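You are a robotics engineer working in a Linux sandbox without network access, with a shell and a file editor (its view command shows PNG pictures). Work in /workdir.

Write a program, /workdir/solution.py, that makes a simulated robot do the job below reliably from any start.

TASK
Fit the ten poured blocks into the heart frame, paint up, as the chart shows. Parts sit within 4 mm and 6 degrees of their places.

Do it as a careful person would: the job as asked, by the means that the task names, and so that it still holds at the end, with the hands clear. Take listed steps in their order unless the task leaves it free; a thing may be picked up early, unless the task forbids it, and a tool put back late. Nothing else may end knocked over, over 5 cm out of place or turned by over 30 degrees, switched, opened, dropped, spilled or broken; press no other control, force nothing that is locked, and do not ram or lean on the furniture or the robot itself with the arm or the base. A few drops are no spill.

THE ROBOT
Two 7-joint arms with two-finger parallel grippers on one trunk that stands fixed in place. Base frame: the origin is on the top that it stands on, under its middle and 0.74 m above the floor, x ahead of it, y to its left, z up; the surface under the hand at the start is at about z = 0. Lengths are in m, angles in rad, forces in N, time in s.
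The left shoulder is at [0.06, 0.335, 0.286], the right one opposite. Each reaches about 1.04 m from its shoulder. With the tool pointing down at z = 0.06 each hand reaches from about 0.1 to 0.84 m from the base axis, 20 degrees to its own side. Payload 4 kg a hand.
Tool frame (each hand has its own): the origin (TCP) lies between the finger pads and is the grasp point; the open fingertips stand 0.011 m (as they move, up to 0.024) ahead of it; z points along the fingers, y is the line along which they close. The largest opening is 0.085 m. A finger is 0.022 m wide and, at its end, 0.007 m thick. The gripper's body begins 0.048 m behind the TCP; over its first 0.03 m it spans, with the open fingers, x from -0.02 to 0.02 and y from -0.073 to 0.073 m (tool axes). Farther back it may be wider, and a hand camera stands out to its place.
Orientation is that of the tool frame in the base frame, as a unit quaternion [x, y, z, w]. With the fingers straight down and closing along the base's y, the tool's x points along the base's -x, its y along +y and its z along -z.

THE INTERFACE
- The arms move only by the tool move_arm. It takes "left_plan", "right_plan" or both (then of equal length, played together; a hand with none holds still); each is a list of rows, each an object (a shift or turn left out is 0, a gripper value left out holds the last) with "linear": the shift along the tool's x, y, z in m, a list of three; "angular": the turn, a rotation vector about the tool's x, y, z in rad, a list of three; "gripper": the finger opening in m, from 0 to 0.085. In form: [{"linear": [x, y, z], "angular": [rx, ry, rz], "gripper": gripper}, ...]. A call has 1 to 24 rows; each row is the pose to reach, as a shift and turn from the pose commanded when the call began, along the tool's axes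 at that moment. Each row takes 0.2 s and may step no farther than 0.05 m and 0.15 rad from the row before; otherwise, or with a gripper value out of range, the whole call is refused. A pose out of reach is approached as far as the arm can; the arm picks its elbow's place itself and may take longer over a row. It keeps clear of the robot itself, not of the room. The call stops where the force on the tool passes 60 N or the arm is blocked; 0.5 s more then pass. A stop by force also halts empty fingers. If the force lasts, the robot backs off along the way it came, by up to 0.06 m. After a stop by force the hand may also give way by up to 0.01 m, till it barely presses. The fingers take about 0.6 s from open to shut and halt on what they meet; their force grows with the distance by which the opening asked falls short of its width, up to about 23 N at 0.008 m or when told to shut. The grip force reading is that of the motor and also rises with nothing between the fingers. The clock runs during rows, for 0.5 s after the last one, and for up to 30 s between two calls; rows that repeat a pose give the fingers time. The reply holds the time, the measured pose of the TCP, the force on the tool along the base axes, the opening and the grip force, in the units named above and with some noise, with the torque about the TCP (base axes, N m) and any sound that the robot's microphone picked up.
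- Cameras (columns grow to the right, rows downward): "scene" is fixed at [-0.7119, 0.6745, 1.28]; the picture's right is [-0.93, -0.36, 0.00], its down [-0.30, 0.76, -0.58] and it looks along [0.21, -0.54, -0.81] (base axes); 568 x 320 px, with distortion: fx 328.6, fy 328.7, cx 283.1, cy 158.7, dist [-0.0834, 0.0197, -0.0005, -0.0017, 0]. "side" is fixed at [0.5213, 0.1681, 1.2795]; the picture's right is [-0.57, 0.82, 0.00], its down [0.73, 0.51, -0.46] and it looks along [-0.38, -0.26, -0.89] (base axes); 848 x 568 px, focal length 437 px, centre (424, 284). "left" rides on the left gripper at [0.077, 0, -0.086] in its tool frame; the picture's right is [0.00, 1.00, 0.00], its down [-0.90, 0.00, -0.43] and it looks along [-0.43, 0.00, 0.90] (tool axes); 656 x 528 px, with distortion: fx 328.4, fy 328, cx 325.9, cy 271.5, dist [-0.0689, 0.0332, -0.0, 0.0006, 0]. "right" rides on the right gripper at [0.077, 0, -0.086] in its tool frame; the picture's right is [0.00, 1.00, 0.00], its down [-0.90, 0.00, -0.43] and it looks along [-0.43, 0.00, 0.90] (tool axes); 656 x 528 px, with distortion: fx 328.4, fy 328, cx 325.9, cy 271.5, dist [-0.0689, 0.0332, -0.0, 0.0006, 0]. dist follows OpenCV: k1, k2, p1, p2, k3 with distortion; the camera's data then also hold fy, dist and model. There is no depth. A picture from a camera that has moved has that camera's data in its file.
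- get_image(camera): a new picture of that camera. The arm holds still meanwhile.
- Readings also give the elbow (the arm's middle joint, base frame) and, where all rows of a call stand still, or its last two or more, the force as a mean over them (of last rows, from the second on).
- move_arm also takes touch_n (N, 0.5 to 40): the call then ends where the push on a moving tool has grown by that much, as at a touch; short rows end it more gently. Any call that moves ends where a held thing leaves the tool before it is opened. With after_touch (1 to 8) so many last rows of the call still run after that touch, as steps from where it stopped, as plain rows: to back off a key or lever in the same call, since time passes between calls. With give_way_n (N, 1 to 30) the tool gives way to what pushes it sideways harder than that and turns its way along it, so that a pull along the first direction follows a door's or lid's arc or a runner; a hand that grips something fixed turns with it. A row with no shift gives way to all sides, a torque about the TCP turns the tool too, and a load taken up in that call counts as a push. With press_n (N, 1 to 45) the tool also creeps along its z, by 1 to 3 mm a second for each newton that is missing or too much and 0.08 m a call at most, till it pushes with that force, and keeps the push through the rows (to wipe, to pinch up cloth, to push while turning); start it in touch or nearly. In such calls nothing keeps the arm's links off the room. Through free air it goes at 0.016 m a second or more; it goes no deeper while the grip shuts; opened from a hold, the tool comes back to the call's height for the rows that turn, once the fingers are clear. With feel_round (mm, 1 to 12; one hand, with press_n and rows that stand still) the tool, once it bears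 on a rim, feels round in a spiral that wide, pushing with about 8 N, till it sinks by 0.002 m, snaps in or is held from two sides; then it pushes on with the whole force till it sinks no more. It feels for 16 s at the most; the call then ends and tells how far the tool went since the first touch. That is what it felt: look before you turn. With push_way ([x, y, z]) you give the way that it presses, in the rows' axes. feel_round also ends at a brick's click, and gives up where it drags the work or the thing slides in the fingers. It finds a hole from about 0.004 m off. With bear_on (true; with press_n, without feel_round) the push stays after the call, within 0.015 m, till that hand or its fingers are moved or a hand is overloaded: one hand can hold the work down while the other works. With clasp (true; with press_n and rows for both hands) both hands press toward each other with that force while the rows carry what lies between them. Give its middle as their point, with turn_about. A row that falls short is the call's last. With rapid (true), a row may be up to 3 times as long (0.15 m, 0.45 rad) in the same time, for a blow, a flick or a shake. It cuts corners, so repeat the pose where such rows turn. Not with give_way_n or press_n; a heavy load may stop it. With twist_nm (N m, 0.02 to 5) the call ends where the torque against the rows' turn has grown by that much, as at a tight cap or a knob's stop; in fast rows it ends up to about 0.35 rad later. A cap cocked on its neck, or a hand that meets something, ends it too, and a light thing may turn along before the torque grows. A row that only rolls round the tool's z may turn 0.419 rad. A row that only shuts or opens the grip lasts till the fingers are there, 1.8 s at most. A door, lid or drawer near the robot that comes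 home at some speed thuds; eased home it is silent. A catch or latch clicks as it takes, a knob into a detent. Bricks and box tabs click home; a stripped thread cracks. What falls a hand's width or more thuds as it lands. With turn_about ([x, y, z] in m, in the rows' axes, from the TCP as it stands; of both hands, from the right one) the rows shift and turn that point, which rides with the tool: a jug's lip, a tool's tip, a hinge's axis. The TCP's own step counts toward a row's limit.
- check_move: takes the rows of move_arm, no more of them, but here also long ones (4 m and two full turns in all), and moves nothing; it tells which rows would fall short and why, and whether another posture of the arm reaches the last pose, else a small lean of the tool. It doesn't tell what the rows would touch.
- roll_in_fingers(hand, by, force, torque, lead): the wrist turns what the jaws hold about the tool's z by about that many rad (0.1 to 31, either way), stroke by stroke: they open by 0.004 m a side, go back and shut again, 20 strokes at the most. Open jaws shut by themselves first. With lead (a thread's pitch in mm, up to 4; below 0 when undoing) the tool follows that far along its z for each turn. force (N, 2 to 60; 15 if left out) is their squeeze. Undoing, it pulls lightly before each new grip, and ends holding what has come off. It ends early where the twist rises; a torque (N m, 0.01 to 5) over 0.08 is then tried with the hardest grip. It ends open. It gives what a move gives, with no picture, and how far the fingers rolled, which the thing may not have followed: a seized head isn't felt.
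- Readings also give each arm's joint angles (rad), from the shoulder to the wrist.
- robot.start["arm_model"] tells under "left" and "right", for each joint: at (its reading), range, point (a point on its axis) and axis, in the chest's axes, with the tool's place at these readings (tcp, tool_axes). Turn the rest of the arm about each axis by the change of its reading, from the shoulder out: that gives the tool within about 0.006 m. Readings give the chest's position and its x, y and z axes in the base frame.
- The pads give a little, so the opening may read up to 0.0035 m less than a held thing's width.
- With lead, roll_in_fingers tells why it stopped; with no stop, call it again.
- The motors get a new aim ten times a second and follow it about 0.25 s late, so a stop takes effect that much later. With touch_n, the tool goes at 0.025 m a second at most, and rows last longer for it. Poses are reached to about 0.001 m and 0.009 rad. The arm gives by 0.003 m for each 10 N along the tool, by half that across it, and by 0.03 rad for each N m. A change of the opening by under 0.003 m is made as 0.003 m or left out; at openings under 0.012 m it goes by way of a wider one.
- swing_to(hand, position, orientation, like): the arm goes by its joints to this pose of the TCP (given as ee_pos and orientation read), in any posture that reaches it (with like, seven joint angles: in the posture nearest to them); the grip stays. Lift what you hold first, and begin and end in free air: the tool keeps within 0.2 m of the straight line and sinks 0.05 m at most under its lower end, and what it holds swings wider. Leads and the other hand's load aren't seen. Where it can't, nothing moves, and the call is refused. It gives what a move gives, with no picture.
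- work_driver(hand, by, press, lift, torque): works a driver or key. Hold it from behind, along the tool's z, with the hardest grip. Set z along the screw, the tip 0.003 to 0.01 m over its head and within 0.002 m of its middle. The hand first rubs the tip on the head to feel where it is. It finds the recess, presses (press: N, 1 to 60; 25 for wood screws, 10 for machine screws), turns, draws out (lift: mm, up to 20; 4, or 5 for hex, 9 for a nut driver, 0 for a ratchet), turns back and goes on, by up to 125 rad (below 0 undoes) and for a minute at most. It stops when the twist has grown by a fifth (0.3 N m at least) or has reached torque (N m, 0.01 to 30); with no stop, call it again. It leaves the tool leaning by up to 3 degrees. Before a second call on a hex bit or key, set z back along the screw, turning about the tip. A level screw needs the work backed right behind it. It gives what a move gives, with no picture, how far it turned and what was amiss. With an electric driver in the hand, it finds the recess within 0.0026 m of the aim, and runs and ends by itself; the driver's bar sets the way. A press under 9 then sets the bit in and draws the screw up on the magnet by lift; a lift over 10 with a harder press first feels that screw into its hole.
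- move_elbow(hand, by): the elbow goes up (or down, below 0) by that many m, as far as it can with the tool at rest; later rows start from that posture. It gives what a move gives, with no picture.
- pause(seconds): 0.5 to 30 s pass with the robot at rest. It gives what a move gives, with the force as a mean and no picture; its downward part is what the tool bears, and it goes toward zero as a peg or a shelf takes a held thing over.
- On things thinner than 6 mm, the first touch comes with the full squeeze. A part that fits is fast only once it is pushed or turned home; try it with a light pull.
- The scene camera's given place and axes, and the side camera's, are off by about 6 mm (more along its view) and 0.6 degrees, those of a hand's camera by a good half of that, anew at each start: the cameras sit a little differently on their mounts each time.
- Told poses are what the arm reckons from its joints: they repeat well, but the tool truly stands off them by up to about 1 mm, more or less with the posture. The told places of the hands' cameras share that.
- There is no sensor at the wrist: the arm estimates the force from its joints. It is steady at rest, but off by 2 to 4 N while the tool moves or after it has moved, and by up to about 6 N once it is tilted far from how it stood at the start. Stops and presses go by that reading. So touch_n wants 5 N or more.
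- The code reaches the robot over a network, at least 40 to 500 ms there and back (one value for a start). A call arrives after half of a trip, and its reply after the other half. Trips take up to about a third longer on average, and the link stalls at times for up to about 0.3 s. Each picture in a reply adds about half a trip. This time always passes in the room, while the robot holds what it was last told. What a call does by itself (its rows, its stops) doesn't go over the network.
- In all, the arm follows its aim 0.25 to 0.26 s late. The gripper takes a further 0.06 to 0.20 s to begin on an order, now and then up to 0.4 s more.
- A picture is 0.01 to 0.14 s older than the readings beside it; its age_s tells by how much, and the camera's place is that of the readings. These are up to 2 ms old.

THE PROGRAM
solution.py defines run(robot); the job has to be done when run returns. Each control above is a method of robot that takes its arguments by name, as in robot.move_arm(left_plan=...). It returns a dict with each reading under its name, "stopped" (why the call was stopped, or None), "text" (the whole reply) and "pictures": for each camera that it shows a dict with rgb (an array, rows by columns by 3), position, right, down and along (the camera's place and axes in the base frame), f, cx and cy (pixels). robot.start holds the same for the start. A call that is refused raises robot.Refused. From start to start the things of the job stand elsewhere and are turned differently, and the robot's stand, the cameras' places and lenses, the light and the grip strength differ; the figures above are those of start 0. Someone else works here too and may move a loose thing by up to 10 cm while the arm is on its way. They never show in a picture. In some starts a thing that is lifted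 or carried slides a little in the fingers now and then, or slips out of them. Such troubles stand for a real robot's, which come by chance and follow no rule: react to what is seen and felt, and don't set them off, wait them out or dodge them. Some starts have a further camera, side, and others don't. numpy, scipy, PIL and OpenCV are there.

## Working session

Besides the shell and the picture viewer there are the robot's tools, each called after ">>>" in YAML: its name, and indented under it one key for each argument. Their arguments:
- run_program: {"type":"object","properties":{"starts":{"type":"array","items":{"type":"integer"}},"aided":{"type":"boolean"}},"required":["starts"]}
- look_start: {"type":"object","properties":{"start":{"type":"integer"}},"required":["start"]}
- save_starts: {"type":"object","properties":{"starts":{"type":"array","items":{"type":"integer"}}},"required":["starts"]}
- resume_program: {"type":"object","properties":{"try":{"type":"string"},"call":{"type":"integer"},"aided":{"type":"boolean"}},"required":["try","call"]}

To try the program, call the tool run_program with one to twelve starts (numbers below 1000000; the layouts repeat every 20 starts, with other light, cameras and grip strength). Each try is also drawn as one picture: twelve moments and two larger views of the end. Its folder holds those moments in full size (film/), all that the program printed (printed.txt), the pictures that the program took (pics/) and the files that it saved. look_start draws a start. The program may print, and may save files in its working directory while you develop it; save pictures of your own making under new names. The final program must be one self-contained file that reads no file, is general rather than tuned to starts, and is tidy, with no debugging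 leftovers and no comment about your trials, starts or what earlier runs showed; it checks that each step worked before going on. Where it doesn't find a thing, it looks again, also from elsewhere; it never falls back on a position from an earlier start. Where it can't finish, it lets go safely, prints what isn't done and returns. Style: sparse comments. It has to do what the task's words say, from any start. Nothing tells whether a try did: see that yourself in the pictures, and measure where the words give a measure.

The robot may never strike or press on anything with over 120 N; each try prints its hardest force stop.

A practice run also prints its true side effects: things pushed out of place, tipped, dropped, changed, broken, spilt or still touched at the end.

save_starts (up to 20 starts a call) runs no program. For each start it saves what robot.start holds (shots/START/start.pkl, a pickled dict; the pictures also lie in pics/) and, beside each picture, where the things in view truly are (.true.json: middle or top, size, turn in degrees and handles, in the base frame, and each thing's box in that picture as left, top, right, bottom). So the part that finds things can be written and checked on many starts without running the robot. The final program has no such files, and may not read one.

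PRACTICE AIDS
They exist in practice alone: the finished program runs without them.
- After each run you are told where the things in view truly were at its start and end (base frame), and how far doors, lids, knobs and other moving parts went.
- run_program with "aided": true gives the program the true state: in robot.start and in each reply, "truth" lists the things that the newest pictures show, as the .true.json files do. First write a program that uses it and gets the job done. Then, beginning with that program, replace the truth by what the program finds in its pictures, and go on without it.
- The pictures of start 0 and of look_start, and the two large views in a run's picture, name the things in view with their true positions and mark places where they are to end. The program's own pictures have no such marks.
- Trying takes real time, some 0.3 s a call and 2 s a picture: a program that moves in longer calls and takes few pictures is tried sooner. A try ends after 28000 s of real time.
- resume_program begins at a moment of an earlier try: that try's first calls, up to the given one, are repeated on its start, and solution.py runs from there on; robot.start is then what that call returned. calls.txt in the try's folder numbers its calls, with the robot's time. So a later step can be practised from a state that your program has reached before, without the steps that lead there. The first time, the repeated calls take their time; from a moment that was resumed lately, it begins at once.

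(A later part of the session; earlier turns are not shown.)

```bash
cd /workdir; cat dev/p5_job.py
```

```text
GRIP_DEPTH, SPARE, HOVER = 9 * MM, 21 * MM, 45 * MM
LEANS = (0, 0.25, -0.25, 0.45, -0.45, 0.65, -0.65, 0.85, -0.85)
DEPTHS = np.array([13, 9, 5.5, 3]) * MM
Grasp = namedtuple("Grasp", "cost arm stance width opening held")
# A block's pose as it is let go, the one in which it comes to rest, and the fingers' opening for that.
Landing = namedtuple("Landing", "release rest opening")


def hand_gap(stance, opening, points):
    """The least gap between the hand and these points or the table."""
    tool = tool_at(stance)
    boxes = np.vstack([finger_boxes(opening), BODY_BOXES])
    local = apply(inv(tool), points)
    near = (norm(local[:, :2], axis=1) < 0.14) & (local[:, 2] < 0.06)
    lowest = tool[2, 3] + np.minimum(boxes[:, 0] * tool[2, :3], boxes[:, 1] * tool[2, :3]).sum(1).min()
    return min(box_gap(boxes, local[near]), lowest)


def load_gap(block, T, points):
    """The least gap between a carried block's box and these points."""
    box = np.array([[[*block.outline.min(0), -block.height], [*block.outline.max(0), 0]]])
    local = apply(inv(T), points)
    return box_gap(box, local[norm(local, axis=1) < 0.12])


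def landing_on(face, block, held, width):
    """How to let a held block go so that it settles on this face, tipping over if need be."""
    normal = block.normals[face]
    axis = np.cross(normal, held[2, :3])
    options = []
    for tilt in np.arange(0, 0.8, 0.04):
        if block.face_toward(turned(normal, axis, tilt + 0.13)) != face:
            break
        T = block.set_on(turned(normal, axis, tilt))
        tool = T @ inv(held)
        opening = width + (8 * MM if abs(tool[2, 1]) > 0.15 else SPARE)
        slant = np.pi - tilt_of(tool)
        drop = max(1.5 * MM - hand_gap(stance_of(tool), opening, np.zeros((0, 3))), 0)
        if slant < 1.13 and drop < 7 * MM:
            corners = block.corners(T)
            pivot = pose(corners[corners[:, 2].argmin()])
            rest = pivot @ from_twist(np.r_[0, 0, 0, T[:3, :3] @ axis * tilt / (norm(axis) + 1e-12)]) @ inv(pivot) @ T
            rest = lifted(rest, -block.corners(rest)[:, 2].min())
            options.append((tilt + 3 * max(slant - 1, 0) + 80 * drop, Landing(lifted(T, drop), rest, opening)))
    return min(options, key=lambda option: option[0])[1] if options else None


class Job:
    def __init__(self, robot):
        self.arms = [Arm(robot, "left"), Arm(robot, "right")]
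        self.scene = Scene([arm.shoulder for arm in self.arms])
        self.arm = None
        self.held, self.held_seen, self.width = None, False, WIDTH

    # Moving and looking

    def route(self, arm, start, goal, opening, load=None):
        """Stances that lead clear of all things from start to goal; load is (block, its pose in the tool)."""
        points = self.scene.obstacles(load and load[0])
        lowest = min(start[2], goal[2])
        for rise, bulge in sorted(itertools.product((0, 0.015, 0.03, 0.06, 0.12, 0.2, 0.28), (0, -0.07, 0.07, -0.14)),
                                  key=lambda way: 3 * way[0] + abs(way[1])):
            arc = arm.arc(start, goal, bulge)
            arc[:, 2] = np.maximum(arc[:, 2], lowest + rise)
            if any(np.isinf(arm.strain(stance)) for stance in arc[1:-1]) and (bulge or rise):
                continue
            way = [start, *arc, goal]
            if all(hand_gap(stance, opening, points) > 0.012
                   and (not load or load_gap(load[0], tool_at(stance) @ load[1], points) > 0.005)
                   for stance in in_steps(list(arc), 0.02, 0.2)):
                return [s for s, before in zip(way[1:], way) if norm(s - before) > 1e-6] or [goal]
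        return None

    def travel(self, arm, goal, opening=None):
        load = (self.scene.held, self.held) if self.scene.held and arm is self.arm else None
        way = self.route(arm, arm.stance, goal, max(arm.opening, opening or 0), load)
        if way is None:
            raise Setback("there is no clear way")
        if not arm.follow(way, 0.03 if load else 0.045, opening):
            raise Setback("the move was cut short")

    def park(self, arm):
        spot = arm.upright(np.array([0.24, 0.56 * arm.side, 0.36]), 0)
        if norm(arm.stance[:3] - spot[:3]) > 0.03:
            self.travel(arm, arm.upright(spot[:3], np.clip(arm.winding(arm.stance), -2, 2)))

    def use(self, arm):
        for other in self.arms:
            if other is not arm:
                self.park(other)
        self.arm = arm
        if not self.scene.held:
            arm.raise_elbow()

    def look(self, arm):
        view = arm.view()
        if self.scene.held and arm is self.arm:
            self.measure_held(view)
        self.scene.observe(view, arm.calibrated)
        return view

    def nearest_arm(self, point):
        return min(self.arms, key=lambda a: norm(a.upright(point, 0)[:3] - point) - 0.05 * (a is self.arm)
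                   + 0.02 * a.strain(a.upright(point, 0)))

    def look_at(self, point, height, winding=None, arm=None, aside=0.0):
        """Takes a picture from above the point; aside moves the camera outward, for a slanting view."""
        point = np.r_[point[:2], height]
        arm = arm or self.nearest_arm(point)
        self.use(arm)
        winding = np.clip(arm.winding(arm.stance), -2.2, 2.2) if winding is None else winding
        points = self.scene.obstacles(self.scene.held)
        for rise, turn in itertools.product((0, 0.06, 0.14, 0.24), (0, 1, -1)):
            wound = np.clip(winding + turn, -2.5, 2.5)
            stance = arm.upright(point + [0, 0, rise] + aside * tool_at(arm.upright(point, wound))[:3, 0], wound)
            if hand_gap(stance, arm.opening, points) > 0.025:
                break
        self.travel(arm, stance)
        return self.look(arm)

    # Finding the things

    def survey(self):
        """Reads the chart, then finds the frame and the blocks in pictures from high up."""
        views = []
        for arm in self.arms:
            for x, lean in ((0.34, -0.5), (0.28, 0.2)):
                stance = arm.unwound(np.array([x, 0.245 * arm.side, 0.4, 0.15 * arm.side, lean, 0]))
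                arm.follow([raised(arm.stance, max(0.33 - arm.stance[2], 0)), stance], 0.045, 0.085)
                views.append(arm.view())
        self.read_chart(views)
        self.scene.search = PaintSearch(self.scene.blocks)
        for view in views:
            self.scene.observe(view, False)

    def read_chart(self, views):
        scene = self.scene
        for attempt in range(6):
            score, chart = max((search_chart(view) for view in views), key=lambda found: found[0])
            arm = self.arms[int(chart[1, 3] < 0) ^ (attempt // 2 % 2)]
            self.use(arm)
            if score > 0.15:
                scene.set_chart(chart)
                yaw = yaw_of(chart) + np.pi / 2
                spot = apply(pose(chart[:3, 3], yaw), [-0.065, 0, 0.165 + 0.02 * (attempt % 2)])
                self.travel(arm, arm.unwound(np.r_[spot, yaw, -0.55, 0]))
            else:
                arm.follow([arm.unwound(np.array([0.3, 0.3 * arm.side * (attempt % 2), 0.42, 0.3 * arm.side, -0.6, 0]))])
            views = [arm.view()]
            fit = max((fit_chart(views[0], T, scene.blocks) for T in (chart, search_chart(views[0])[1])),
                      key=lambda fit: fit.score)
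            if fit.score > 0.8 and fit.seen > 0.93:
                scene.set_chart(fit.pose)
                read_paint(views[0], fit.pose, scene.blocks)
                return
        raise Setback("the chart could not be read")

    def sweep(self, done):
        """Looks over the whole table, bit by bit, until done() holds."""
        for x, y in ((0.33, -0.12), (0.33, 0.15), (0.42, 0.42), (0.12, 0.6), (0.12, 0.08), (0.12, -0.08),
                     (0.42, -0.42), (0.12, -0.6)):
            if not done():
                self.look_at(np.array([x, y]), 0.3, 0.0)

    def find_frame(self, arm=None):
        scene = self.scene
        if scene.frame is not None:
            for height in (0.19, 0.3):
                self.look_at(scene.frame[:3, 3], height, arm=arm)
                if scene.frame_seen:
                    return
        if not scene.held:
            self.sweep(lambda: scene.frame_seen)
        if not scene.frame_seen:
            raise Setback("the frame is not to be seen")

    def examine(self, block, spot, turn):
        """Looks at a spot from all round, for a block that may have fallen over."""
        arm = self.nearest_arm(np.r_[spot[:2], 0.16])
        self.use(arm)
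        if not arm.calibrated:
            self.calibrate(arm)
        arm.grip(0.085)
        views = []
        for winding in np.array([2.1, 0.5, -1.0, -2.5]) * turn:
            if block.pose is None:
                views.append(self.look_at(spot, 0.165, winding, arm, 0.05))
        if block.pose is None:
            self.scene.find_fallen(views, spot, block)

    def find_block(self, block):
        """Searches where the block was last, then at unknown painted things, then everywhere."""
        scene = self.scene
        last = self.arm.stance[:3] if block.last_seen is None else block.last_seen

        def unknown(radius):
            spots = [s for s in scene.strangers if norm(s - last) < radius and norm(s - scene.frame[:3, 3]) < WORK_RADIUS]
            return sorted(spots, key=lambda spot: norm(spot - last))

        if block.last_seen is not None:
            self.look_at(last, 0.2)
            if block.pose is None:
                self.examine(block, (unknown(0.16) + [last])[0], 1)
        for spot in unknown(2):
            if block.pose is None:
                self.look_at(spot, 0.17)
        self.sweep(lambda: block.pose is not None)
        for spot in unknown(2)[:3] + [last] * (block.last_seen is not None):
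            if block.pose is None:
                self.examine(block, spot, -1)
        if block.pose is None:
            raise Setback("the block is nowhere to be seen")

    def calibrate(self, arm):
        """Finds how the arm's camera sits, by looking at the frame from three sides."""
        scene = self.scene
        for attempt in range(3):
            sightings = []
            start = (1.9 - 0.4 * attempt) * np.sign(arm.winding(arm.stance) + 1e-6)
            for height, winding in ((0.22, start), (0.15, 0), (0.19, -start)):
                view = self.look_at(scene.frame[:3, 3], height + 0.025 * attempt, winding, arm)
                fit = max((fit_frame(view, scene.frame, scene.mask(view), 10, rough) for rough in (False, True)),
                          key=lambda fit: fit.score)
                if fit.score > 0.7 - 0.05 * attempt and fit.seen > 0.4:
                    sightings.append((view.tool, inv(view.pose) @ fit.pose))
                    mount, error = fit_mount(arm.told_mount, sightings)
                    if error < 0.8 * MM:
                        arm.mount, arm.calibrated = mount, len(sightings) == 3
            if arm.calibrated:
                self.look(arm)
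                return
            self.find_frame()
        raise Setback("the camera could not be calibrated")

    # Choosing a grasp

    def cost_at(self, arm, stance, opening, points, needed):
        strain = arm.strain(stance)
        if np.isinf(strain):
            return strain
        gap = hand_gap(stance, opening, points)
        return strain + 150 * max(needed + 0.006 - gap, 0) if gap > needed else np.inf

    def grasps(self, block, T, axes=(0,), leans=(0,), shifts=(0,), depths=(GRIP_DEPTH,)):
        """The ways to take a block that lies at T, best first."""
        points = self.scene.obstacles(block)
        points = points[norm(points - T[:3, 3], axis=1) < 0.42]
        found = {}
        for axis, lean, shift, depth in itertools.product([a for a in axes if abs(T[2, a]) < 0.75], leans, shifts, depths):
            width = block.pinches[axis][0]
            poses = enumerate(block.pinch_poses(T[2, :3], axis, lean, shift, depth))
            for (flip, tool), arm in itertools.product(poses, self.arms):
                stance = arm.unwound(stance_for(T, inv(tool)))
                key = arm, axis, lean, shift, flip
                if key in found or np.isinf(self.cost_at(arm, stance, width, points, 0)):
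                    continue
                cost, opening = min((self.cost_at(arm, stance, width + spare, points, 0.5 * MM) + 40 * (SPARE - spare),
                                     width + spare) for spare in (SPARE, 9 * MM))
                cost += (arm.strain(backed(stance, HOVER)) / 2 + 2 * abs(lean) + 60 * abs(shift) + 300 * max(GRIP_DEPTH - depth, 0)
                         + 0.8 * (arm is not self.arm) + 0.05 * abs(stance[3] - arm.stance[3]))
                if np.isfinite(cost):
                    found[key] = Grasp(cost, arm, stance, width, opening, inv(tool_at(stance)) @ T)
        return sorted(found.values(), key=lambda grasp: grasp.cost)

    def direct_plans(self, block, T):
        """Pairs of a grasp and the stance at which it puts the block in its place, best first."""
        plans = []
        for grasp in self.grasps(block, T) if tilt_of(T) < 0.1 else []:
            goal = grasp.arm.unwound(stance_for(self.scene.frame @ block.home, grasp.held))
            cost = self.cost_at(grasp.arm, goal, WIDTH + SPARE, self.scene.fixed, 0.006) + 0.1 * abs(goal[3] - grasp.stance[3])
            if np.isfinite(cost):
                plans.append((grasp._replace(cost=grasp.cost + cost), goal))
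        return sorted(plans, key=lambda plan: plan[0].cost)

    def free_spots(self, arm, block, held, start, landing):
        """The landing, moved to free spots of the table, nearest first and each time turned another way."""
        scene = self.scene
        points = scene.obstacles(block)
        spots = grid(np.arange(0.14, 0.52, 0.025), scene.frame[1, 3] + np.arange(-0.35, 0.36, 0.025)).reshape(-1, 2)
        radius = norm(np.vstack([block.corners(landing.release), block.corners(landing.rest)])[:, :2], axis=1).max()
        room = cKDTree(points[:, :2]).query(spots)[0] - radius
        spots, room = spots[room > 0.012], room[room > 0.012]
        detour = norm(spots - start[:2], axis=1) + 0.5 * norm(spots - scene.frame[:2, 3], axis=1) + 8 * np.maximum(0.04 - room, 0)
        outward = (spots - arm.shoulder[:2]) / norm(spots - arm.shoulder[:2], axis=1)[:, None]
        tool = landing.release @ inv(held)
        turns = wrap(np.arange(8) * np.pi / 4)
        yaws = start[3] + turns - stance_of(tool)[3]
        costs = [detour + 0.03 * abs(turn) - 0.3 * outward @ apply(pose(yaw=yaw), tool[:3, 2])[:2] for turn, yaw in zip(turns, yaws)]
        offered = set()
        for turn, k in zip(*np.unravel_index(np.argsort(costs, axis=None)[:600], np.shape(costs))):
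            if turn in offered:
                continue
            release, rest = (pose((*spots[k], 0), yaws[turn]) @ T for T in landing[:2])
            if self.cost_at(arm, arm.unwound(stance_for(release, held)), landing.opening, points, 1 * MM) < 1.6:
                if tilt_of(rest) > 0.1 or any(grasp.cost < 2 for grasp, _ in self.direct_plans(block, rest)):
< truncated lines 298-318 >
...ed till the block's foot is above all other blocks."""
        tops = [TALL] + [b.pose[2, 3] for b in self.scene.standing(block)]
        foot = block.corners(tool_at(stance) @ held)[:, 2].min()
        return raised(stance, max(max(tops) + 10 * MM - foot, 0))

    def feasible(self, block, grasp, goal):
        arm = grasp.arm
        hover = backed(grasp.stance, HOVER)
        up, over = (self.carrying(stance, block, grasp.held) for stance in (grasp.stance, goal))
        there = self.route(arm, arm.stance, hover, max(arm.opening, grasp.opening))
        back = self.route(arm, up, over, grasp.width, (block, grasp.held))
        return bool(there and back) and arm.reaches([*there, grasp.stance, up, *back, goal])

    # Handling a block

    def measure_held(self, view):
        """Finds the held block's pose anew, in case it has slid in the fingers."""
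        block, tool = self.scene.held, self.arm.tool
        if self.arm.opening < 0.01:
            raise Setback("the block has slipped out of the fingers")
        prior = tool @ self.held
        fit = fit_paint(view, block, prior, GRIPPED, view.free)
        shifted = abs((inv(prior) @ fit.pose)[1, 3]) > 0.6 * MM
        if shifted or fit.score < 0.95:
            starts = [prior @ pose((0, 0, z), roll=roll) for z in (0, -3 * MM, -6 * MM) for roll in (0, -0.2, 0.2)]
            slid = max((fit_paint(view, block, prior, SLID, view.free, start) for start in starts), key=lambda f: f.score)
            if shifted or slid.score > fit.score + 0.03:
                fit = slid
        self.held_seen = fit.score > 0.75
        if self.held_seen:
            self.held = inv(tool) @ fit.pose
        block.pose = tool @ self.held

    def approach(self, block, grasp):
        """Goes over the block; gives the grasp's stance for the block as it is seen from there."""
        arm, scene, stance = grasp.arm, self.scene, grasp.stance
        level = scene.level(block)
        for _ in range(4):
            self.travel(arm, backed(stance, HOVER), grasp.opening)
            self.look(arm)
            if level and block not in scene.measured:
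                scene.lose(block)
                raise Setback("the block is not where it was")
            planned, stance = stance, arm.onward(stance_for(scene.resting(block, block.pose), grasp.held))
            if apart(stance, planned) > 0.02 or hand_gap(stance, grasp.opening, scene.obstacles(block)) < -1 * MM:
                raise Setback("the block has been moved")
            if apart(stance, planned) < 0.01:
                break
        return stance

    def pick(self, block, grasp):
        arm, scene = grasp.arm, self.scene
        stance = self.approach(block, grasp)
        arm.follow([backed(stance, HOVER - 0.01), stance], 0.005, touch_n=8)
        if apart(arm.stance, stance) > 2.5 * MM:
            scene.lose(block)
            raise Setback("the fingers met something on the way down")
        arm.grip(0.0)
        if abs(arm.opening - grasp.width + 1 * MM) > 3.5 * MM:
            arm.grip(grasp.opening)
            scene.lose(block)
            raise Setback("the fingers did not close on the block's faces")
        block.pose = expected = arm.tool @ grasp.held
        if scene.level(block):
            self.look(arm)
        block.pose = expected if block.pose is None else block.pose
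        scene.held, self.held, self.width = block, inv(arm.tool) @ block.pose, grasp.width
        if not arm.follow([self.carrying(arm.stance, block, self.held)], 0.015):
            raise Setback("the lift was cut short")

    def release(self, opening, rest=None):
        """Lets the held block go and draws the fingers off it; rest is where it is to tip to."""
        arm, block = self.arm, self.scene.held
        block.pose = arm.tool @ self.held if rest is None else rest
        arm.grip(opening)
        self.scene.held = None
        arm.follow([backed(arm.stance, distance) for distance in (0.004, 0.012, 0.06)], 0.025 if rest is None else 0.006)
        if rest is None:
            self.look(arm)
        else:
            arm.follow([raised(arm.stance, 0.07)])
            self.scene.lose(block)

    def set_down(self, block, landing):
        arm = self.arm
        self.travel(arm, self.carrying(arm.unwound(stance_for(landing.release, self.held)), block, self.held))
        self.look(arm)
        if load_gap(block, landing.release, self.scene.obstacles(block)) < 0.003:
            raise Setback("the spot is not free")
        goal = arm.onward(stance_for(landing.release, self.held))
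        tips = tilt_of(landing.release) > 0.01
        if arm.follow([raised(goal, 0.008)], 0.005, touch_n=8):
            arm.follow([raised(goal, 1 * MM if tips else -1.5 * MM)], 0.0015, touch_n=6)
        self.release(landing.opening, landing.rest if tips else None)

    def aim(self, block, offset, rise=0.0):
        """The stance that brings the held block to this offset from its place."""
        T = self.scene.frame @ pose((*offset, rise)) @ block.home
        return stance_for(levelled(T, T[2, 3]), self.held)

    def line_up(self, block):
        """Brings the block over its way in, as seen with the frame in one picture."""
        arm, scene = self.arm, self.scene
        self.travel(arm, self.carrying(arm.unwound(self.aim(block, scene.entry(block)[0])), block, self.held))
        for _ in range(7):
            self.look(arm)
            if not scene.frame_seen:
                self.find_frame(arm)
            offset, room = scene.entry(block)
            goal = arm.onward(self.aim(block, offset))
            if room < 0.2 * MM:
                raise Setback("there is no room for the block")
            if not self.held_seen or abs(goal[4]) > 0.2 or hand_gap(goal, WIDTH, scene.obstacles(block)) < -1.0 * MM:
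                raise Setback("the block sits badly in the fingers")
            tops = [FRAME_TOP] + [b.pose[2, 3] for b in scene.in_frame(block) if abs(b.strip - block.strip) < 2]
            hover = raised(goal, max(tops) - (FRAME_TOP - RECESS) + 5 * MM)
            error = np.abs(arm.stance - hover) * [1, 1, 0.05, 0.05, 0.03, 0.02]
            if norm(error) < max(0.4 * room, 0.7 * MM):
                return [hover, goal]
            if norm(error) > 0.012:
                self.travel(arm, self.carrying(arm.unwound(goal), block, self.held))
                continue
            way = [raised(hover, max(arm.stance[2] - hover[2] - 4 * MM, 0)), hover]
            if room > 2.4 * MM and norm(error) < 0.005:
                return [*way, goal]
            if not arm.follow(way, 0.008):
                raise Setback("the move was cut short")
        raise Setback("the block could not be lined up")

    def insert(self, block):
        arm, scene = self.arm, self.scene
        for _ in range(3):
            *way, goal = self.line_up(block)
            arm.follow([*way, raised(goal, 1.0 * MM)], 0.0028, touch_n=6)
            self.look(arm)
            if scene.frame_seen and arm.stance[2] < self.aim(block, (0, 0))[2] + 4 * MM:
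                break
            arm.follow([self.carrying(arm.stance, block, self.held)], 0.008)
        else:
            raise Setback("the block does not go in")
        seat = arm.onward(self.aim(block, scene.seat(block)))
        arm.follow([raised(seat, 0.8 * MM), raised(seat, -0.5 * MM)], 0.0015, touch_n=10)
        self.release(WIDTH + SPARE)
        if not scene.placed(block):
            raise Setback("the block is not in its place")

    def drag(self, block, shift):
        """Presses the shut fingers on a block and draws it along by this shift."""
        scene = self.scene
        T = scene.resting(block, block.pose)
        face = block.face_toward(T[2, :3])
        touch = apply(T, block.centre) + [0, 0, block.radii[face] / (block.normals[face] @ T[2, :3]) + finger_reach(0)]
        points = scene.obstacles(block)
        options = []
        for arm, turn in itertools.product(self.arms, np.arange(8) * np.pi / 4):
            stance = arm.unwound(np.r_[touch, yaw_of(T) + turn, 0, 0])
            cost = sum(self.cost_at(arm, s, 0, points, 0.5 * MM) for s in (stance, shifted(stance, shift)))
            options.append((cost + 0.8 * (arm is not self.arm) + 0.05 * abs(stance[3] - arm.stance[3]), arm, stance))
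        cost, arm, stance = min(options, key=lambda option: option[0])
        if np.isinf(cost):
            raise Setback("the fingers cannot get at the block")
        self.use(arm)
        if not arm.calibrated:
            return self.calibrate(arm)
        self.travel(arm, raised(stance, HOVER), 0.0)
        arm.follow([raised(stance, 0.008)], 0.005, touch_n=8)
        arm.follow([raised(stance, -0.005)], 0.001, touch_n=5)
        arm.follow([shifted(arm.stance, shift)], 0.002, press_n=6)
        arm.follow([raised(arm.stance, dz) for dz in (0.004, 0.06)], 0.025)
        arm.grip(WIDTH + SPARE)
        block.pose = pose(shift) @ T
        self.look(arm)
        if block not in scene.measured:
            scene.lose(block)

    def free_up(self, block):
        """Draws a block that cannot be gripped where it lies to where it can."""
        T = self.scene.resting(block, block.pose)
        points = self.scene.obstacles(block)
        points = points[points[:, 2] > block.corners(T)[:, 2].min() + 3 * MM]
        least = min(block.gap(T, points), 0) - 1 * MM
        for length, turn in itertools.product((0.008, 0.014, 0.022, 0.032), np.arange(16) * np.pi / 8):
            shift = apply(pose(yaw=yaw_of(self.scene.frame) + turn), [length, 0])
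            if (all(block.gap(pose(shift * part) @ T, points) > least for part in (0.35, 0.7, 1))
                    and self.grasps(block, pose(0.85 * shift) @ T, (0, 2), (0, 0.45, -0.45), (0,), DEPTHS[1:3])):
                return self.drag(block, shift)
        raise Setback("no grasp reaches the block")

    def make_room(self, block):
        """Draws the neighbour that stands most in the way back to its place, and a little beyond."""
        scene = self.scene
        outline = apply(scene.frame @ block.home, block.rim)
        neighbours = [b for b in scene.in_frame(block) if scene.placed(b)]
        other = min(neighbours, key=lambda b: outside(b.outline, apply(inv(b.pose), outline)[:, :2]).min())
        away = [np.sign(other.strip - block.strip), (other.strip == block.strip) * np.sign(other.home[1, 3] - block.home[1, 3])]
        shift = apply(scene.frame @ other.home, np.multiply(away, 1.8 * MM)) - other.pose[:3, 3]
        self.drag(other, shift * [1, 1, 0])

    def advance(self, block):
        """Takes one step toward having the block in its place."""
        scene = self.scene
        if block.pose is None:
            return self.find_block(block)
        if all(scene.placed(b) for b in scene.in_frame(block)) and scene.entry(block)[1] < 0.35 * MM:
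            return self.make_room(block)
        for grasp, goal, landing in self.plans(block):
            self.use(grasp.arm)
            if not grasp.arm.calibrated:
                return self.calibrate(grasp.arm)
            if self.feasible(block, grasp, goal):
                self.pick(block, grasp)
                return self.set_down(block, landing) if landing else self.insert(block)
        self.free_up(block)

    def put_aside(self, block):
        arm = self.arm
        arm.follow([self.carrying(arm.stance, block, self.held)], 0.01)
        landing = landing_on(0, block, self.held, self.width)
        for spot in itertools.islice(self.free_spots(arm, block, self.held, arm.stance, landing), 3) if landing else []:
            with suppress(Setback):
                return self.set_down(block, spot)
            if arm.opening < 0.01:
                return
        arm.follow([raised(arm.stance, -block.corners(arm.tool @ self.held)[:, 2].min())], 0.002, touch_n=6)
        self.release(self.width + 8 * MM, arm.tool @ self.held)

    def recover(self):
        """Leaves the hand empty and in free air, with whatever it held lying on the table."""
        arm, scene = self.arm, self.scene
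        if scene.held:
            arm.grip(0.0)
        if scene.held and arm.opening > 0.01:
            self.put_aside(scene.held)
        if scene.held:
            scene.held.pose = arm.tool @ self.held
            scene.lose(scene.held)
            scene.held = None
        arm.follow([backed(arm.stance, 0.02), raised(arm.stance, max(0.15 - arm.stance[2], 0.02))], 0.02)
        arm.grip(WIDTH + SPARE)
        self.look(arm)

    def next_block(self):
        """The chart's order is low, medium, tall; a strip is filled from the lobes down."""
        left = [b for b in self.scene.blocks if not self.scene.placed(b)]
        strays = [b for b in left if b.last_seen is not None and b.pose is None or b in self.scene.in_frame()]
        if strays:
            return max(strays, key=lambda b: np.inf if b.pose is None else b.corners(b.pose)[:, 2].max())
        ready = [b for k, b in enumerate(left) if b.height == left[0].height and all(a.strip != b.strip for a in left[:k])]

        def effort(block):
            plans = [] if block.pose is None else self.direct_plans(block, self.scene.resting(block, block.pose))
            return plans[0][0].cost if plans else 10

        return min(ready, key=effort, default=None)

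    def confirm(self):
        """Measures all blocks anew from above; one that is not seen in its place counts as lost."""
        scene, seen = self.scene, set()
        arm = self.arm if self.arm.calibrated else None
        for winding in (None, 1.6, -1.6):
            self.look_at(scene.frame[:3, 3], 0.17, winding, arm)
            seen |= scene.measured
            if len(seen) == len(scene.blocks):
                break
        for block in set(scene.blocks) - seen:
            scene.lose(block)
        return all(scene.placed(block) for block in scene.blocks)

    def work(self):
        self.survey()
        if self.scene.frame is None:
            self.find_frame()
        steps = Counter()
        while max(steps.values(), default=0) < 20:
            block = self.next_block()
            steps[block] += 1
            try:
                if block is not None:
                    self.advance(block)
                elif self.confirm():
                    return
            except Setback as setback:
                print(f"{block.name if block else 'last check'}: {setback}")
                self.recover()

    def withdraw(self):
        for arm in self.arms:
            arm.follow([raised(arm.stance, max(0.3 - arm.stance[2], 0))], 0.03)


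def run(robot):
    job = Job(robot)
    try:
        job.work()
    except (Setback, robot.Refused) as reason:
        print("Stopped:", reason)
    job.withdraw()
    left = [b.name for b in job.scene.blocks if job.scene.frame is None or not job.scene.placed(b)]
    print("Not done: " + ", ".join(left) if left else "All ten blocks are in their places.")
```

```bash
cd /workdir; sed -n 295,322p dev/p5_job.py; cat dev/p4_scene.py; cat dev/tail.py dev/h_toss.py
```

```text
            release, rest = (pose((*spots[k], 0), yaws[turn]) @ T for T in landing[:2])
            if self.cost_at(arm, arm.unwound(stance_for(release, held)), landing.opening, points, 1 * MM) < 1.6:
                if tilt_of(rest) > 0.1 or any(grasp.cost < 2 for grasp, _ in self.direct_plans(block, rest)):
                    offered.add(turn)
                    yield Landing(release, rest, landing.opening)

    def plans(self, block):
        """Grasps with their goals: in the frame if it can be, else paint up on the table, else on a side."""
        T = self.scene.resting(block, block.pose)
        direct = self.direct_plans(block, T)
        for grasp, goal in direct:
            if grasp.cost < 4:
                yield grasp, goal, None
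        grasps = self.grasps(block, T, (0, 2), LEANS, (0, 0.008, -0.008), DEPTHS)
        for faces in ([0], block.sides if tilt_of(T) > 0.6 else []):
            landings = ((grasp, landing_on(face, block, grasp.held, grasp.width)) for grasp in grasps for face in faces)
            for grasp, landing in itertools.islice((pair for pair in landings if pair[1]), 14):
                for spot in itertools.islice(self.free_spots(grasp.arm, block, grasp.held, grasp.stance, landing), 2):
                    yield grasp, grasp.arm.unwound(stance_for(spot.release, grasp.held)), spot
        for grasp, goal in direct:
            yield grasp, goal, None

    def carrying(self, stance, block, held):
        """The stance, lifted till the block's foot is above all other blocks."""
        tops = [TALL] + [b.pose[2, 3] for b in self.scene.standing(block)]
        foot = block.corners(tool_at(stance) @ held)[:, 2].min()
        return raised(stance, max(max(tops) + 10 * MM - foot, 0))



TOLERANCE = 3.5 * MM, np.radians(5)
WORK_RADIUS = 0.53  # farther from the frame, things belong to other work
# How far a block's pose may stray from the one expected: three shifts and three turns.
FLAT = np.array([0.005, 0.005, 0.0001, 0.002, 0.002, 0.1])
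LEVEL = np.array([0.005, 0.005, 0.0004, 0.004, 0.004, 0.1])
ANY_TILT = np.array([0.01, 0.01, 0.01, 0.15, 0.15, 0.2])
GRIPPED = np.array([0.001, 0.003, 0.0001, 0.002, 0.002, 0.02])
SLID = np.array([0.001, 0.002, 0.004, 0.15, 0.005, 0.02])


def post(x, y, radius, height):
    angles = np.arange(16) * np.pi / 8
    ring = [x, y] + radius * np.c_[np.cos(angles), np.sin(angles)]
    return np.vstack([at_z(ring, z) for z in np.arange(height, 0, -0.015)] + [[x, y, height]])


def frame_surface(step):
    """Points on the frame's pale top, and on its bare wood."""
    plate = within(FRAME_OUTLINE, step)
    hollow = outside(OPENING, plate) < 0
    top = at_z(np.vstack([plate[~hollow], along(OPENING, step / 2)[0]]), 0)
    return top, np.vstack([at_z(plate[hollow], -RECESS), wall(OPENING, RECESS, step)[0], wall(FRAME_OUTLINE, FRAME_TOP, step)[0]])


class Scene:
    """Where the things are, as far as the pictures have shown."""
    FRAME_SHELL = np.vstack(frame_surface(6 * MM))

    def __init__(self, shoulders):
        self.blocks = [Block(*piece) for piece in PIECES]
        self.frame = self.chart = self.search = self.held = None
        self.frame_seen = False
        self.measured = set()
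        self.strangers = []
        self.fixed = self.stands = np.vstack([post(0, 0, 0.05, 0.13)] + [post(x, y, 0.05, z) for x, y, z in shoulders])

    def set_chart(self, chart):
        self.chart = chart
        card = apply(chart, grid(*[np.linspace(*span, 24) for span in CHART_CARD]).reshape(-1, 2))
        back = apply(pose(yaw=yaw_of(chart)), [0, 1, 0])
        behind = card + back * (CHART_DEPTH - (card @ back - (card @ back).min()))[:, None] * (1 - card[:, 2:] / card[:, 2].max())
        self.chart_shell = np.vstack([card, behind, (card + behind) / 2])
        self.fixed = np.vstack([self.stands, self.chart_shell])

    def standing(self, but=None):
        return [b for b in self.blocks if b.pose is not None and b is not but and b is not self.held]

    def in_frame(self, but=None):
        return [b for b in self.standing(but) if self.on_frame(b.pose[:3, 3])]

    def on_frame(self, point):
        return self.frame is not None and (np.abs(apply(inv(self.frame), point)[:2]) < FRAME_HALF).all()

    def lose(self, block):
        if block.pose is not None:
            block.pose, block.last_seen = None, apply(block.pose, block.centre)

    def level(self, block):
        """Whether the block stands paint up, on the table or in the recess."""
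        return block.pose is not None and self.resting(block, block.pose) is not block.pose

    def placed(self, block):
        if not self.level(block) or block is self.held:
            return False
        off = inv(self.frame @ block.home) @ block.pose
        middle = (block.outline.min(0) + block.outline.max(0)) / 2
        shift = apply(off, middle)[:2] - middle
        return norm(shift) < TOLERANCE[0] and abs(yaw_of(off)) < TOLERANCE[1]

    def obstacles(self, but=None):
        points = [self.fixed] + [apply(b.pose, b.shell) for b in self.standing(but)]
        points += [post(*spot[:2], 0.035, spot[2] + 0.015) for spot in self.strangers]
        return np.vstack(points + ([] if self.frame is None else [apply(self.frame, self.FRAME_SHELL)]))

    def mask(self, view, block=None):
        """Where the picture is not hidden by the hand or by blocks that reach higher than this one."""
        level = FRAME_TOP if block is None else block.pose[2, 3] + 3 * MM
        others = [b for b in self.blocks if b.pose is not None and b is not block and b.pose[2, 3] > level]
        solids = [b.corners(b.pose, min(b.height, b.pose[2, 3] - level + 3 * MM)) for b in others]
        solids += [b.corners(b.pose) for b in self.standing(block) if not self.level(b)]
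        return view.hide(view.free, solids)

    def observe(self, view, calibrated):
        self.measured = set()
        self.track_frame(view, calibrated)
        for block in self.standing() if calibrated else []:
            self.track_block(view, block)
        known = self.standing()
        if self.search is not None:
            self.find_blocks(view)
        for block in self.standing() if calibrated else []:
            if block not in known:
                self.track_block(view, block)

    def track_frame(self, view, calibrated):
        loose = 1.0 if calibrated else 6.0
        fit = None
        if self.frame is not None:
            mask = self.mask(view)
            fit = fit_frame(view, self.frame, mask, loose, not calibrated)
            if fit.seen < 0.2:
                self.frame_seen = False
                return
        if fit is None or fit.score < 0.6:
            solids = [b.corners(inv(self.frame) @ b.pose, b.height - RECESS) for b in self.in_frame()]
            free = view.hide(view.free, [self.held.corners(self.held.pose)] if self.held else [])
            fit = search_frame(view, free, solids, loose)
        self.frame_seen = fit is not None and fit.spread[:2].max() < 1.5 * MM * loose
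        if self.frame_seen:
            for block in self.in_frame():
                block.pose = fit.pose @ inv(self.frame) @ block.pose
            self.frame = fit.pose

    def resting(self, block, T):
        """The pose with its height and tilt set right, if the block stands on the table or in the recess."""
        if self.on_frame(T[:3, 3]):
            level = self.frame @ levelled(inv(self.frame) @ T, block.height - RECESS)
        else:
            level = levelled(T, block.height)
        return level if tilt_of(T) < 0.4 and np.abs(apply(inv(level) @ T, block.outline)[:, 2]).max() < 5.5 * MM else T

    def track_block(self, view, block):
        framed = self.on_frame(block.pose[:3, 3])
        near = view.pixel_size(block.pose) < 0.9 * MM
        if tilt_of(block.pose) > 0.6 or framed and not (self.frame_seen and near):
            return
        mask = self.mask(view, block)
        fit = fit_paint(view, block, self.resting(block, block.pose), FLAT if framed else LEVEL, mask)
        if near and fit.score < 0.96 and fit.seen > 0.7:
            free = fit_paint(view, block, block.pose, ANY_TILT, mask)
            if free.score > fit.score + 0.04 and self.resting(block, free.pose) is free.pose:
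                fit = free
        if fit.score > 0.8 and fit.seen > 0.5:
            block.pose = fit.pose
            if near:
                self.measured.add(block)
        elif fit.score < 0.55 and fit.seen > 0.8 and near and self.level(block):
            maybe_covered = framed and (self.held or any(b.pose is None for b in self.blocks))
            if not maybe_covered:
                self.lose(block)

    def red_spots(self, view):
        """The places of painted things in the picture that are not known."""
        solids = [b.corners(b.pose) for b in self.blocks if b.pose is not None] + [self.chart_shell]
        free = view.hide(view.free, solids, 9)
        red = cv2.morphologyEx((view.redness() > 0.5).astype(np.uint8) * free, cv2.MORPH_OPEN, np.ones((2, 2)))
        size = max(int(0.012 * view.f[0] / view.pose[2, 3]), 3)
        count, labels = cv2.connectedComponents(cv2.dilate(red, cv2.getStructuringElement(cv2.MORPH_ELLIPSE, (size, size))))
        spots = []
        for label in range(1, count):
            pixels = np.argwhere((labels == label) & (red > 0))[:, ::-1]
            points = view.on_level(pixels, MEDIUM)
            spot = (points.min(0) + points.max(0)) / 2
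            area = len(pixels) * view.pixel_size(pose(spot)) ** 2
            if area > 120 * MM ** 2 and -0.15 < spot[0] < 0.72 and abs(spot[1]) < 0.72:
                spots.append(spot)
        return spots, free

    def find_blocks(self, view):
        spots, free = self.red_spots(view)
        for spot in spots:
            missing = [b for b in self.blocks if b.pose is None]
            if missing:
                self.identify(view, view.project(spot), missing)
        if all(b.pose is not None for b in self.blocks):
            self.strangers = []
            return
        spots, _ = self.red_spots(view)
        unseen = [s for s in self.strangers if not view.sample(view.project(post(*s[:2], 0.02, s[2])[None]), view.free).all()]
        known = [b.pose[:3, 3] for b in self.standing()] + spots
        self.strangers = spots + [s for s in unseen if all(norm((s - k)[:2]) > 0.04 for k in known)]

    def identify(self, view, pixel, missing):
        floor = FRAME_TOP - RECESS / 2 if self.on_frame(view.on_level(pixel, MEDIUM + FRAME_TOP)) else 0
        guesses = []
        for height in {b.height for b in missing}:
            spot = view.on_level(pixel, floor + height)
            guesses += self.search.guesses(view, spot, [b for b in missing if b.height == height])
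        guesses.sort(key=lambda guess: -guess[0])
        sigma = ANY_TILT if floor else LEVEL * 4
        fits = [(fit_paint(view, block, T, sigma, view.free), block) for _, block, T in guesses[:5]]
        fit, block = max(fits, key=lambda pair: pair[0].score * (pair[0].seen > 0.7))
        if fit.score > 0.88 and fit.seen > 0.7:
            block.pose = self.resting(block, fit.pose)

    def surfaces(self, spot):
        """Close-set points on the known things round a spot, and their tones."""
        top, wood = (apply(self.frame, points) for points in frame_surface(0.7 * MM))
        parts = [(top, np.zeros(len(top))), (wood, np.full(len(wood), WOOD))]
        for block in self.standing():
            if norm((block.pose[:3, 3] - spot)[:2]) < 0.25:
                points, _, tones = skin(block, 0.7 * MM)
                parts.append((apply(block.pose, points), tones))
        return [np.concatenate(column) for column in zip(*parts)]

    def find_fallen(self, views, spot, wanted):
        """Fits the missing blocks, whichever way up, to what is unknown round the spot."""
        while wanted.pose is None:
            search = SolidSearch(views, spot, *self.surfaces(spot))
            missing = [wanted] + [b for b in self.blocks if b.pose is None and b is not wanted][:2]
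            score, T, block = max(((*search.fit(b), b) for b in missing), key=lambda fit: fit[0])
            if score < 0.13:
                return
            block.pose = self.resting(block, T)
            self.strangers = [s for s in self.strangers if norm((s - apply(T, block.centre))[:2]) > 0.06]

    def gaps(self, block, offsets):
        """The least gap round a block that is set into the frame at these offsets from its place."""
        places = block.home[:2, 3] + offsets[:, None]
        gaps = [-outside(OPENING, block.rim + places), outside(block.outline, OPENING - places)]
        for other in self.in_frame(block):
            outline = apply(inv(self.frame) @ other.pose, other.outline)[:, :2]
            if outside(outline, block.rim + block.home[:2, 3]).min() < 0.015:
                gaps += [outside(outline, block.rim + places), outside(block.outline, outline - places)]
        return np.hstack(gaps).min(1)

    def best_offset(self, block, span, merit):
        best = np.zeros(2)
        for step, count in ((span / 6, 6), (span / 24, 4)):
            offsets = best + grid(*[np.arange(-count, count + 1) * step] * 2).reshape(-1, 2)
            gaps = self.gaps(block, offsets)
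            k = merit(offsets, gaps).argmax()
            best = offsets[k]
        return best, gaps[k]

    def entry(self, block):
        """The offset at which a block has most room to go in, and that room."""
        return self.best_offset(block, 6 * MM, lambda offsets, gaps: np.minimum(gaps, 3 * MM) - 0.08 * norm(offsets, axis=1))

    def seat(self, block):
        """The offset at which a block leaves most room for those still to come."""
        later = [b for b in self.blocks if b.strip == block.strip and b is not block and not self.placed(b)]
        away = np.sign(sum(np.sign(block.home[1, 3] - b.home[1, 3]) for b in later))
        push = np.array([np.sign(block.strip), 0.6 * away])

        def merit(offsets, gaps):
            distance = norm(offsets, axis=1)
            return (offsets @ push - 0.15 * distance + 6 * np.minimum(gaps - 0.15 * MM, 0)
                    - 3 * np.maximum(distance - 2.3 * MM, 0))

        return self.best_offset(block, 3 * MM, merit)[0]


# ---- dev logging ----
import time as _time, pickle as _pickle, traceback as _tb
np.set_printoptions(linewidth=220, suppress=True, precision=2)
_S = dict(t=0, pic=0, call=0)
import builtins as _b
_LOG = open('log.txt', 'w')
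def print(*a, **k): _b.print(*a, file=_LOG, flush=True)
def _tw(T): return to_twist(T) * 1000
def _st(s): return '(%.1f %.1f %.1f | %.3f %.3f %.2f)' % (s[0]*1e3, s[1]*1e3, s[2]*1e3, *s[3:])
_T0 = _time.time()
def _watch():
    if _time.time() - _T0 > 1500 or _S['call'] > 1000: raise RuntimeError('practice watchdog')
class _Robot:
    def __init__(s, r): s.r = r; s.start = r.start; s.Refused = r.Refused
    def move_arm(s, **k):
        _watch(); o = s.r.move_arm(**k); _S['t'] = o['t']; _S['last'] = o; _S['call'] += 1
        if o['stopped'] or 'short' in o['text'] or 'sound' in o['text'].lower() or 'heard' in o['text'].lower(): print('   STOP', str(o['stopped'])[:75], '|', [l[:80] for l in o['text'].split('\n') if not l.startswith(('left', 'right', 'chest', 't:', 'stopped'))])
        return o
    def move_elbow(s, **k):
        o = s.r.move_elbow(**k); _S['call'] += 1
        print('  elbow', k['hand'], 'dt%.1f' % (o['t'] - _S['t']), np.array(o[k['hand'] + '_joint angles']), o[k['hand'] + '_elbow'], o['stopped']); _S['t'] = o['t']
        return o
    def check_move(s, **k):
        _S['call'] += 1
        try: o = s.r.check_move(**k)
        except s.r.Refused as e: print('   check refused', e); raise
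        if 'fall short' in o['text']: print('   check', o['text'][:330])
        return o
    def get_image(s, **k):
        _watch(); _S['pic'] += 1; _S['call'] += 1
        return s.r.get_image(**k)
_REC = []
def _save(): _pickle.dump(_REC, open('rec.pkl', 'wb'))
def _wrap(cls, name, after=None, before=None):
    f = getattr(cls, name)
    def g(self, *a, **k):
        if before: before(self, *a, **k)
        r = f(self, *a, **k)
        if after: after(self, r, *a, **k)
        return r
    setattr(cls, name, g)
def _follow(a, r, st, *x, **k):
    o = _S['last']
    print('  c%d t%.0f %s ->' % (_S['call'], _S['t'], a.name[0]), _st(st[-1]), 'err', (a.stance - st[-1]) * 1000, 'F', o[a.name + '_ft_force'], 'w%.1f' % (a.opening * 1e3), 'q3567 %.1f %.1f %.1f %.1f' % (a.joints[2], *a.joints[4:]), 'e%.2f' % o[a.name + '_elbow'][2], '' if r else 'FAILED')
_wrap(Arm, 'follow', _follow)
_wrap(Arm, 'grip', lambda a, r, o: print('  c%d grip %.1f -> %.1f' % (_S['call'], o * 1e3, a.opening * 1e3)))
_wrap(Arm, 'view', lambda a, v: _REC.append(dict(arm=a.name, tool=a.tool, mount=a.mount, opening=a.opening, cal=a.calibrated, call=_S['call'], state=_state())))
def _state():
    j = _S['job']; s = j.scene
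    return dict(frame=s.frame, chart=s.chart, poses=[b.pose for b in s.blocks], held=s.held and s.blocks.index(s.held), grip=j.held, strangers=list(s.strangers))
_wrap(Job, '__init__', lambda j, r, robot: _S.update(job=j))
def _obs(s, r, view, cal):
    F = s.frame
    print('  pic%d frame' % _S['pic'], None if F is None else '%s (%.1f %.1f %.1f %.3f)' % (s.frame_seen, *F[:3, 3] * 1e3, yaw_of(F)), 'fit', _S.pop('ff', None), 'missing', [k for k, b in enumerate(s.blocks) if b.pose is None], 'measured', sorted(s.blocks.index(b) for b in s.measured), 'strangers', [(round(x[0], 2), round(x[1], 2)) for x in np.array(s.strangers).tolist()], 'low', _S.pop('low', '')[:90])
_wrap(Scene, 'observe', _obs)
_ff = fit_frame
def fit_frame(*a, **k):
    f = _ff(*a, **k); _S.setdefault('ff', '%.2f/%.2f' % (f.score, f.seen)); return f
_fp = fit_paint
def fit_paint(view, block, *a, **k):
    f = _fp(view, block, *a, **k)
    if f.seen > .4 and f.score < .9: _S['low'] = _S.get('low', '') + ' %d:%.2f/%.2f' % ([p[0] for p in PIECES].index(block.name), f.score, f.seen)
    _S.setdefault('sc', []).append(round(f.score, 2))
    return f
_fm = fit_mount
def fit_mount(told, s):
    m, e = _fm(told, s); print('  mount', len(s), _tw(inv(told) @ m), 'err %.2f' % (e * 1e3)); return m, e
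_fc = fit_chart
def fit_chart(*a):
    f = _fc(*a); print('  chart %.2f/%.2f' % (f.score, f.seen), f.pose[:3, 3] * 1e3); return f
_sc = search_chart
def search_chart(v):
    f = _sc(v); print('  search chart %.2f' % f[0], f[1][:3, 3] * 1e3, '%.2f' % (yaw_of(f[1]) + np.pi / 2)); return f
def _held(j, r, view):
    flip = 1 if j.held[0, 1] < 0 else -1
    print('  held', j.held_seen, _S.pop('sc', [])[:3], _tw(pose((0, 0, -GRIP_DEPTH), flip * np.pi / 2) @ DOWN @ pose((0, 0, -finger_reach(WIDTH))) @ j.held)); _S.pop('low', 0)
_wrap(Job, 'measure_held', _held, lambda *a: _S.update(sc=[]))
_wrap(Job, 'pick', lambda j, *a: _held(j, 0, 0))
_wrap(Job, 'advance', before=lambda j, b: print('== c%d t%.0f block' % (_S['call'], _S['t']), j.scene.blocks.index(b), b.name, None if b.pose is None else b.pose[:3, 3] * 1e3))
_wrap(Job, 'feasible', lambda j, r, b, g, goal: print('  plan', g.arm.name, 'cost %.2f' % g.cost, _st(g.stance), _st(goal), r))
_wrap(Job, 'drag', before=lambda j, b, s: print('  DRAG', j.scene.blocks.index(b), s * 1e3))
_wrap(Job, 'set_down', before=lambda j, b, L: print('  SETDOWN tilt %.2f rest tilt %.2f' % (tilt_of(L.release), tilt_of(L.rest)), L.rest[:3, 3] * 1e3))
def _fallen(s, views, spot, w):
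    _REC[-1]['fallen'] = (len(views), spot); print('  FALLEN? pic%d' % _S['pic'], len(views), spot * 1e3); _save()
_wrap(Scene, 'find_fallen', lambda s, r, *a: print('  fallen ->', r, [(k, _tw(b.pose)) for k, b in enumerate(s.blocks) if b.pose is not None and not s.level(b)]), _fallen)
_wrap(SolidSearch, 'fit', lambda s, r, b: print('  solid', b.name, '%.2f' % r[0], apply(r[1], b.centre) * 1e3, 'tilt %.0f' % np.degrees(tilt_of(r[1])), 'low %.1f' % (b.corners(r[1])[:, 2].min() * 1e3)))
_wrap(Job, 'recover', before=lambda j: print('  RECOVER'))
_wrap(Scene, 'entry', lambda s, r, b: print('  entry', r[0] * 1e3, 'room %.2f' % (r[1] * 1e3), 'now', _tw(inv(s.frame @ b.home) @ b.pose)))
_wrap(Scene, 'seat', lambda s, r, b: print('  seat', r * 1e3, 'now', _tw(inv(s.frame @ b.home) @ b.pose)))
def _offs(j, *a):
    s = j.scene
    print('  in frame:', ' '.join('%d(%.1f %.1f %.1f %.1f°)' % (s.blocks.index(b), *(o := inv(s.frame @ b.home) @ b.pose)[:3, 3] * 1e3, np.degrees(yaw_of(o))) for b in s.in_frame()))
_wrap(Job, 'release', _offs); _wrap(Job, 'confirm', _offs)
_wrap(Job, 'survey', lambda j, r: _pickle.dump([b.paint for b in j.scene.blocks], open('paint.pkl', 'wb')))
_run = run
#HARNESS
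def run(robot):
    t = _time.time(); c = _time.process_time()
    try: _run(_Robot(robot))
    except Exception: print(_tb.format_exc())
    _save()
    _b.print(''.join(l[:110].rstrip() + '\n' for l in open('log.txt') if not l.startswith((' ', '==')))[-700:], end='')
    _b.print('robot time %.0f real %.0f cpu %.0f pics %d' % (_S['t'], _time.time() - t, _time.process_time() - c, _S['pic']))

_H = {}
_insert, _landing_on = Job.insert, landing_on
def _rng(job):
    if 'rng' not in _H:
        _H['rng'] = rng = np.random.default_rng(int(abs(job.arms[0].told_mount[0, 3]) * 1e7 + job.arms[0].shoulder[0] * 1e5 + abs(job.scene.chart[1, 3]) * 1e5))
        _H['todo'] = set(rng.choice(10, 4, replace=False).tolist()); _H['flip'] = rng.random() < .6
    return _H['rng']
def _toss(job, block):
    """practice only: lets a block fall, to exercise the recovery"""
    scene, arm, rng = job.scene, job.arm, _rng(job)
    k = scene.blocks.index(block)
    if k not in _H['todo']: return _insert(job, block)
    _H['todo'].discard(k)
    for _ in range(40):
        st = arm.unwound(job.aim(block, rng.uniform(-.022, .022, 2)))
        xy = (tool_at(st) @ job.held)[:2, 3]; kind = rng.random()
        st[3] += rng.uniform(-.4, .4)
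        if kind > .35: st[4], st[5] = rng.uniform(-.6, .6), rng.choice([-1, 1]) * rng.uniform(.4, .9)
        st = job.carrying(raised(st, -.03), block, job.held); st[:2] += xy - (tool_at(st) @ job.held)[:2, 3]
        way = job.route(arm, arm.stance, st, .06, (block, job.held))
        if job.cost_at(arm, st, .06, scene.obstacles(block), .012) < .8 and way and arm.reaches(way): break
    else: return _insert(job, block)
    job.travel(arm, st); print('TOSS', k, _st(st))
    arm.grip(.06); arm.follow([backed(arm.stance, .04)]); arm.grip(0.0)
    raise Setback('tossed')
Job.insert = _toss
_set_down = Job.set_down
def _flip(job, block, landing):
    if _H.get('flip') and job.width != WIDTH:
        L = landing_on(1, block, job.held, job.width)
        for spot in itertools.islice(job.free_spots(job.arm, block, job.held, job.arm.stance, L), 3) if L else []:
            goal = job.arm.unwound(stance_for(spot.release, job.held))
            way = job.route(job.arm, job.arm.stance, job.carrying(goal, block, job.held), .04, (block, job.held))
            if way and job.arm.reaches([*way, goal]):
                _H['flip'] = False; print('FLIP'); return _set_down(job, block, spot)
    return _set_down(job, block, landing)
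Job.set_down = _flip
```

```bash
cd /workdir; for s in 8 12 15 9; do echo "=== $s"; wc -l runs/009_start$s/log.txt; grep -n -m6 "STOP\|cut short" runs/009_start$s/log.txt | cut -c1-300; done
```

```text
=== 8
695 runs/009_start8/log.txt
154:   STOP None | []
155:   STOP None | []
156:   STOP None | []
158:   STOP None | []
442:   STOP None | []
443:   STOP None | []
=== 12
542 runs/009_start12/log.txt
301:   STOP None | []
302:   STOP None | []
303:   STOP None | []
305:middle right medium block: the move was cut short
312:   STOP None | []
313:   STOP None | []
=== 15
596 runs/009_start15/log.txt
41:   STOP stopped in row 8 (right hand): the held thing left the tool; the commanded  | []
43:right low block: the move was cut short
76:   STOP stopped in row 4 (right hand): the held thing left the tool; the commanded  | []
78:right low block: the lift was cut short
98:   STOP stopped in row 12 (right hand): the held thing left the tool; the commanded | []
100:right low block: the move was cut short
=== 9
749 runs/009_start9/log.txt
```

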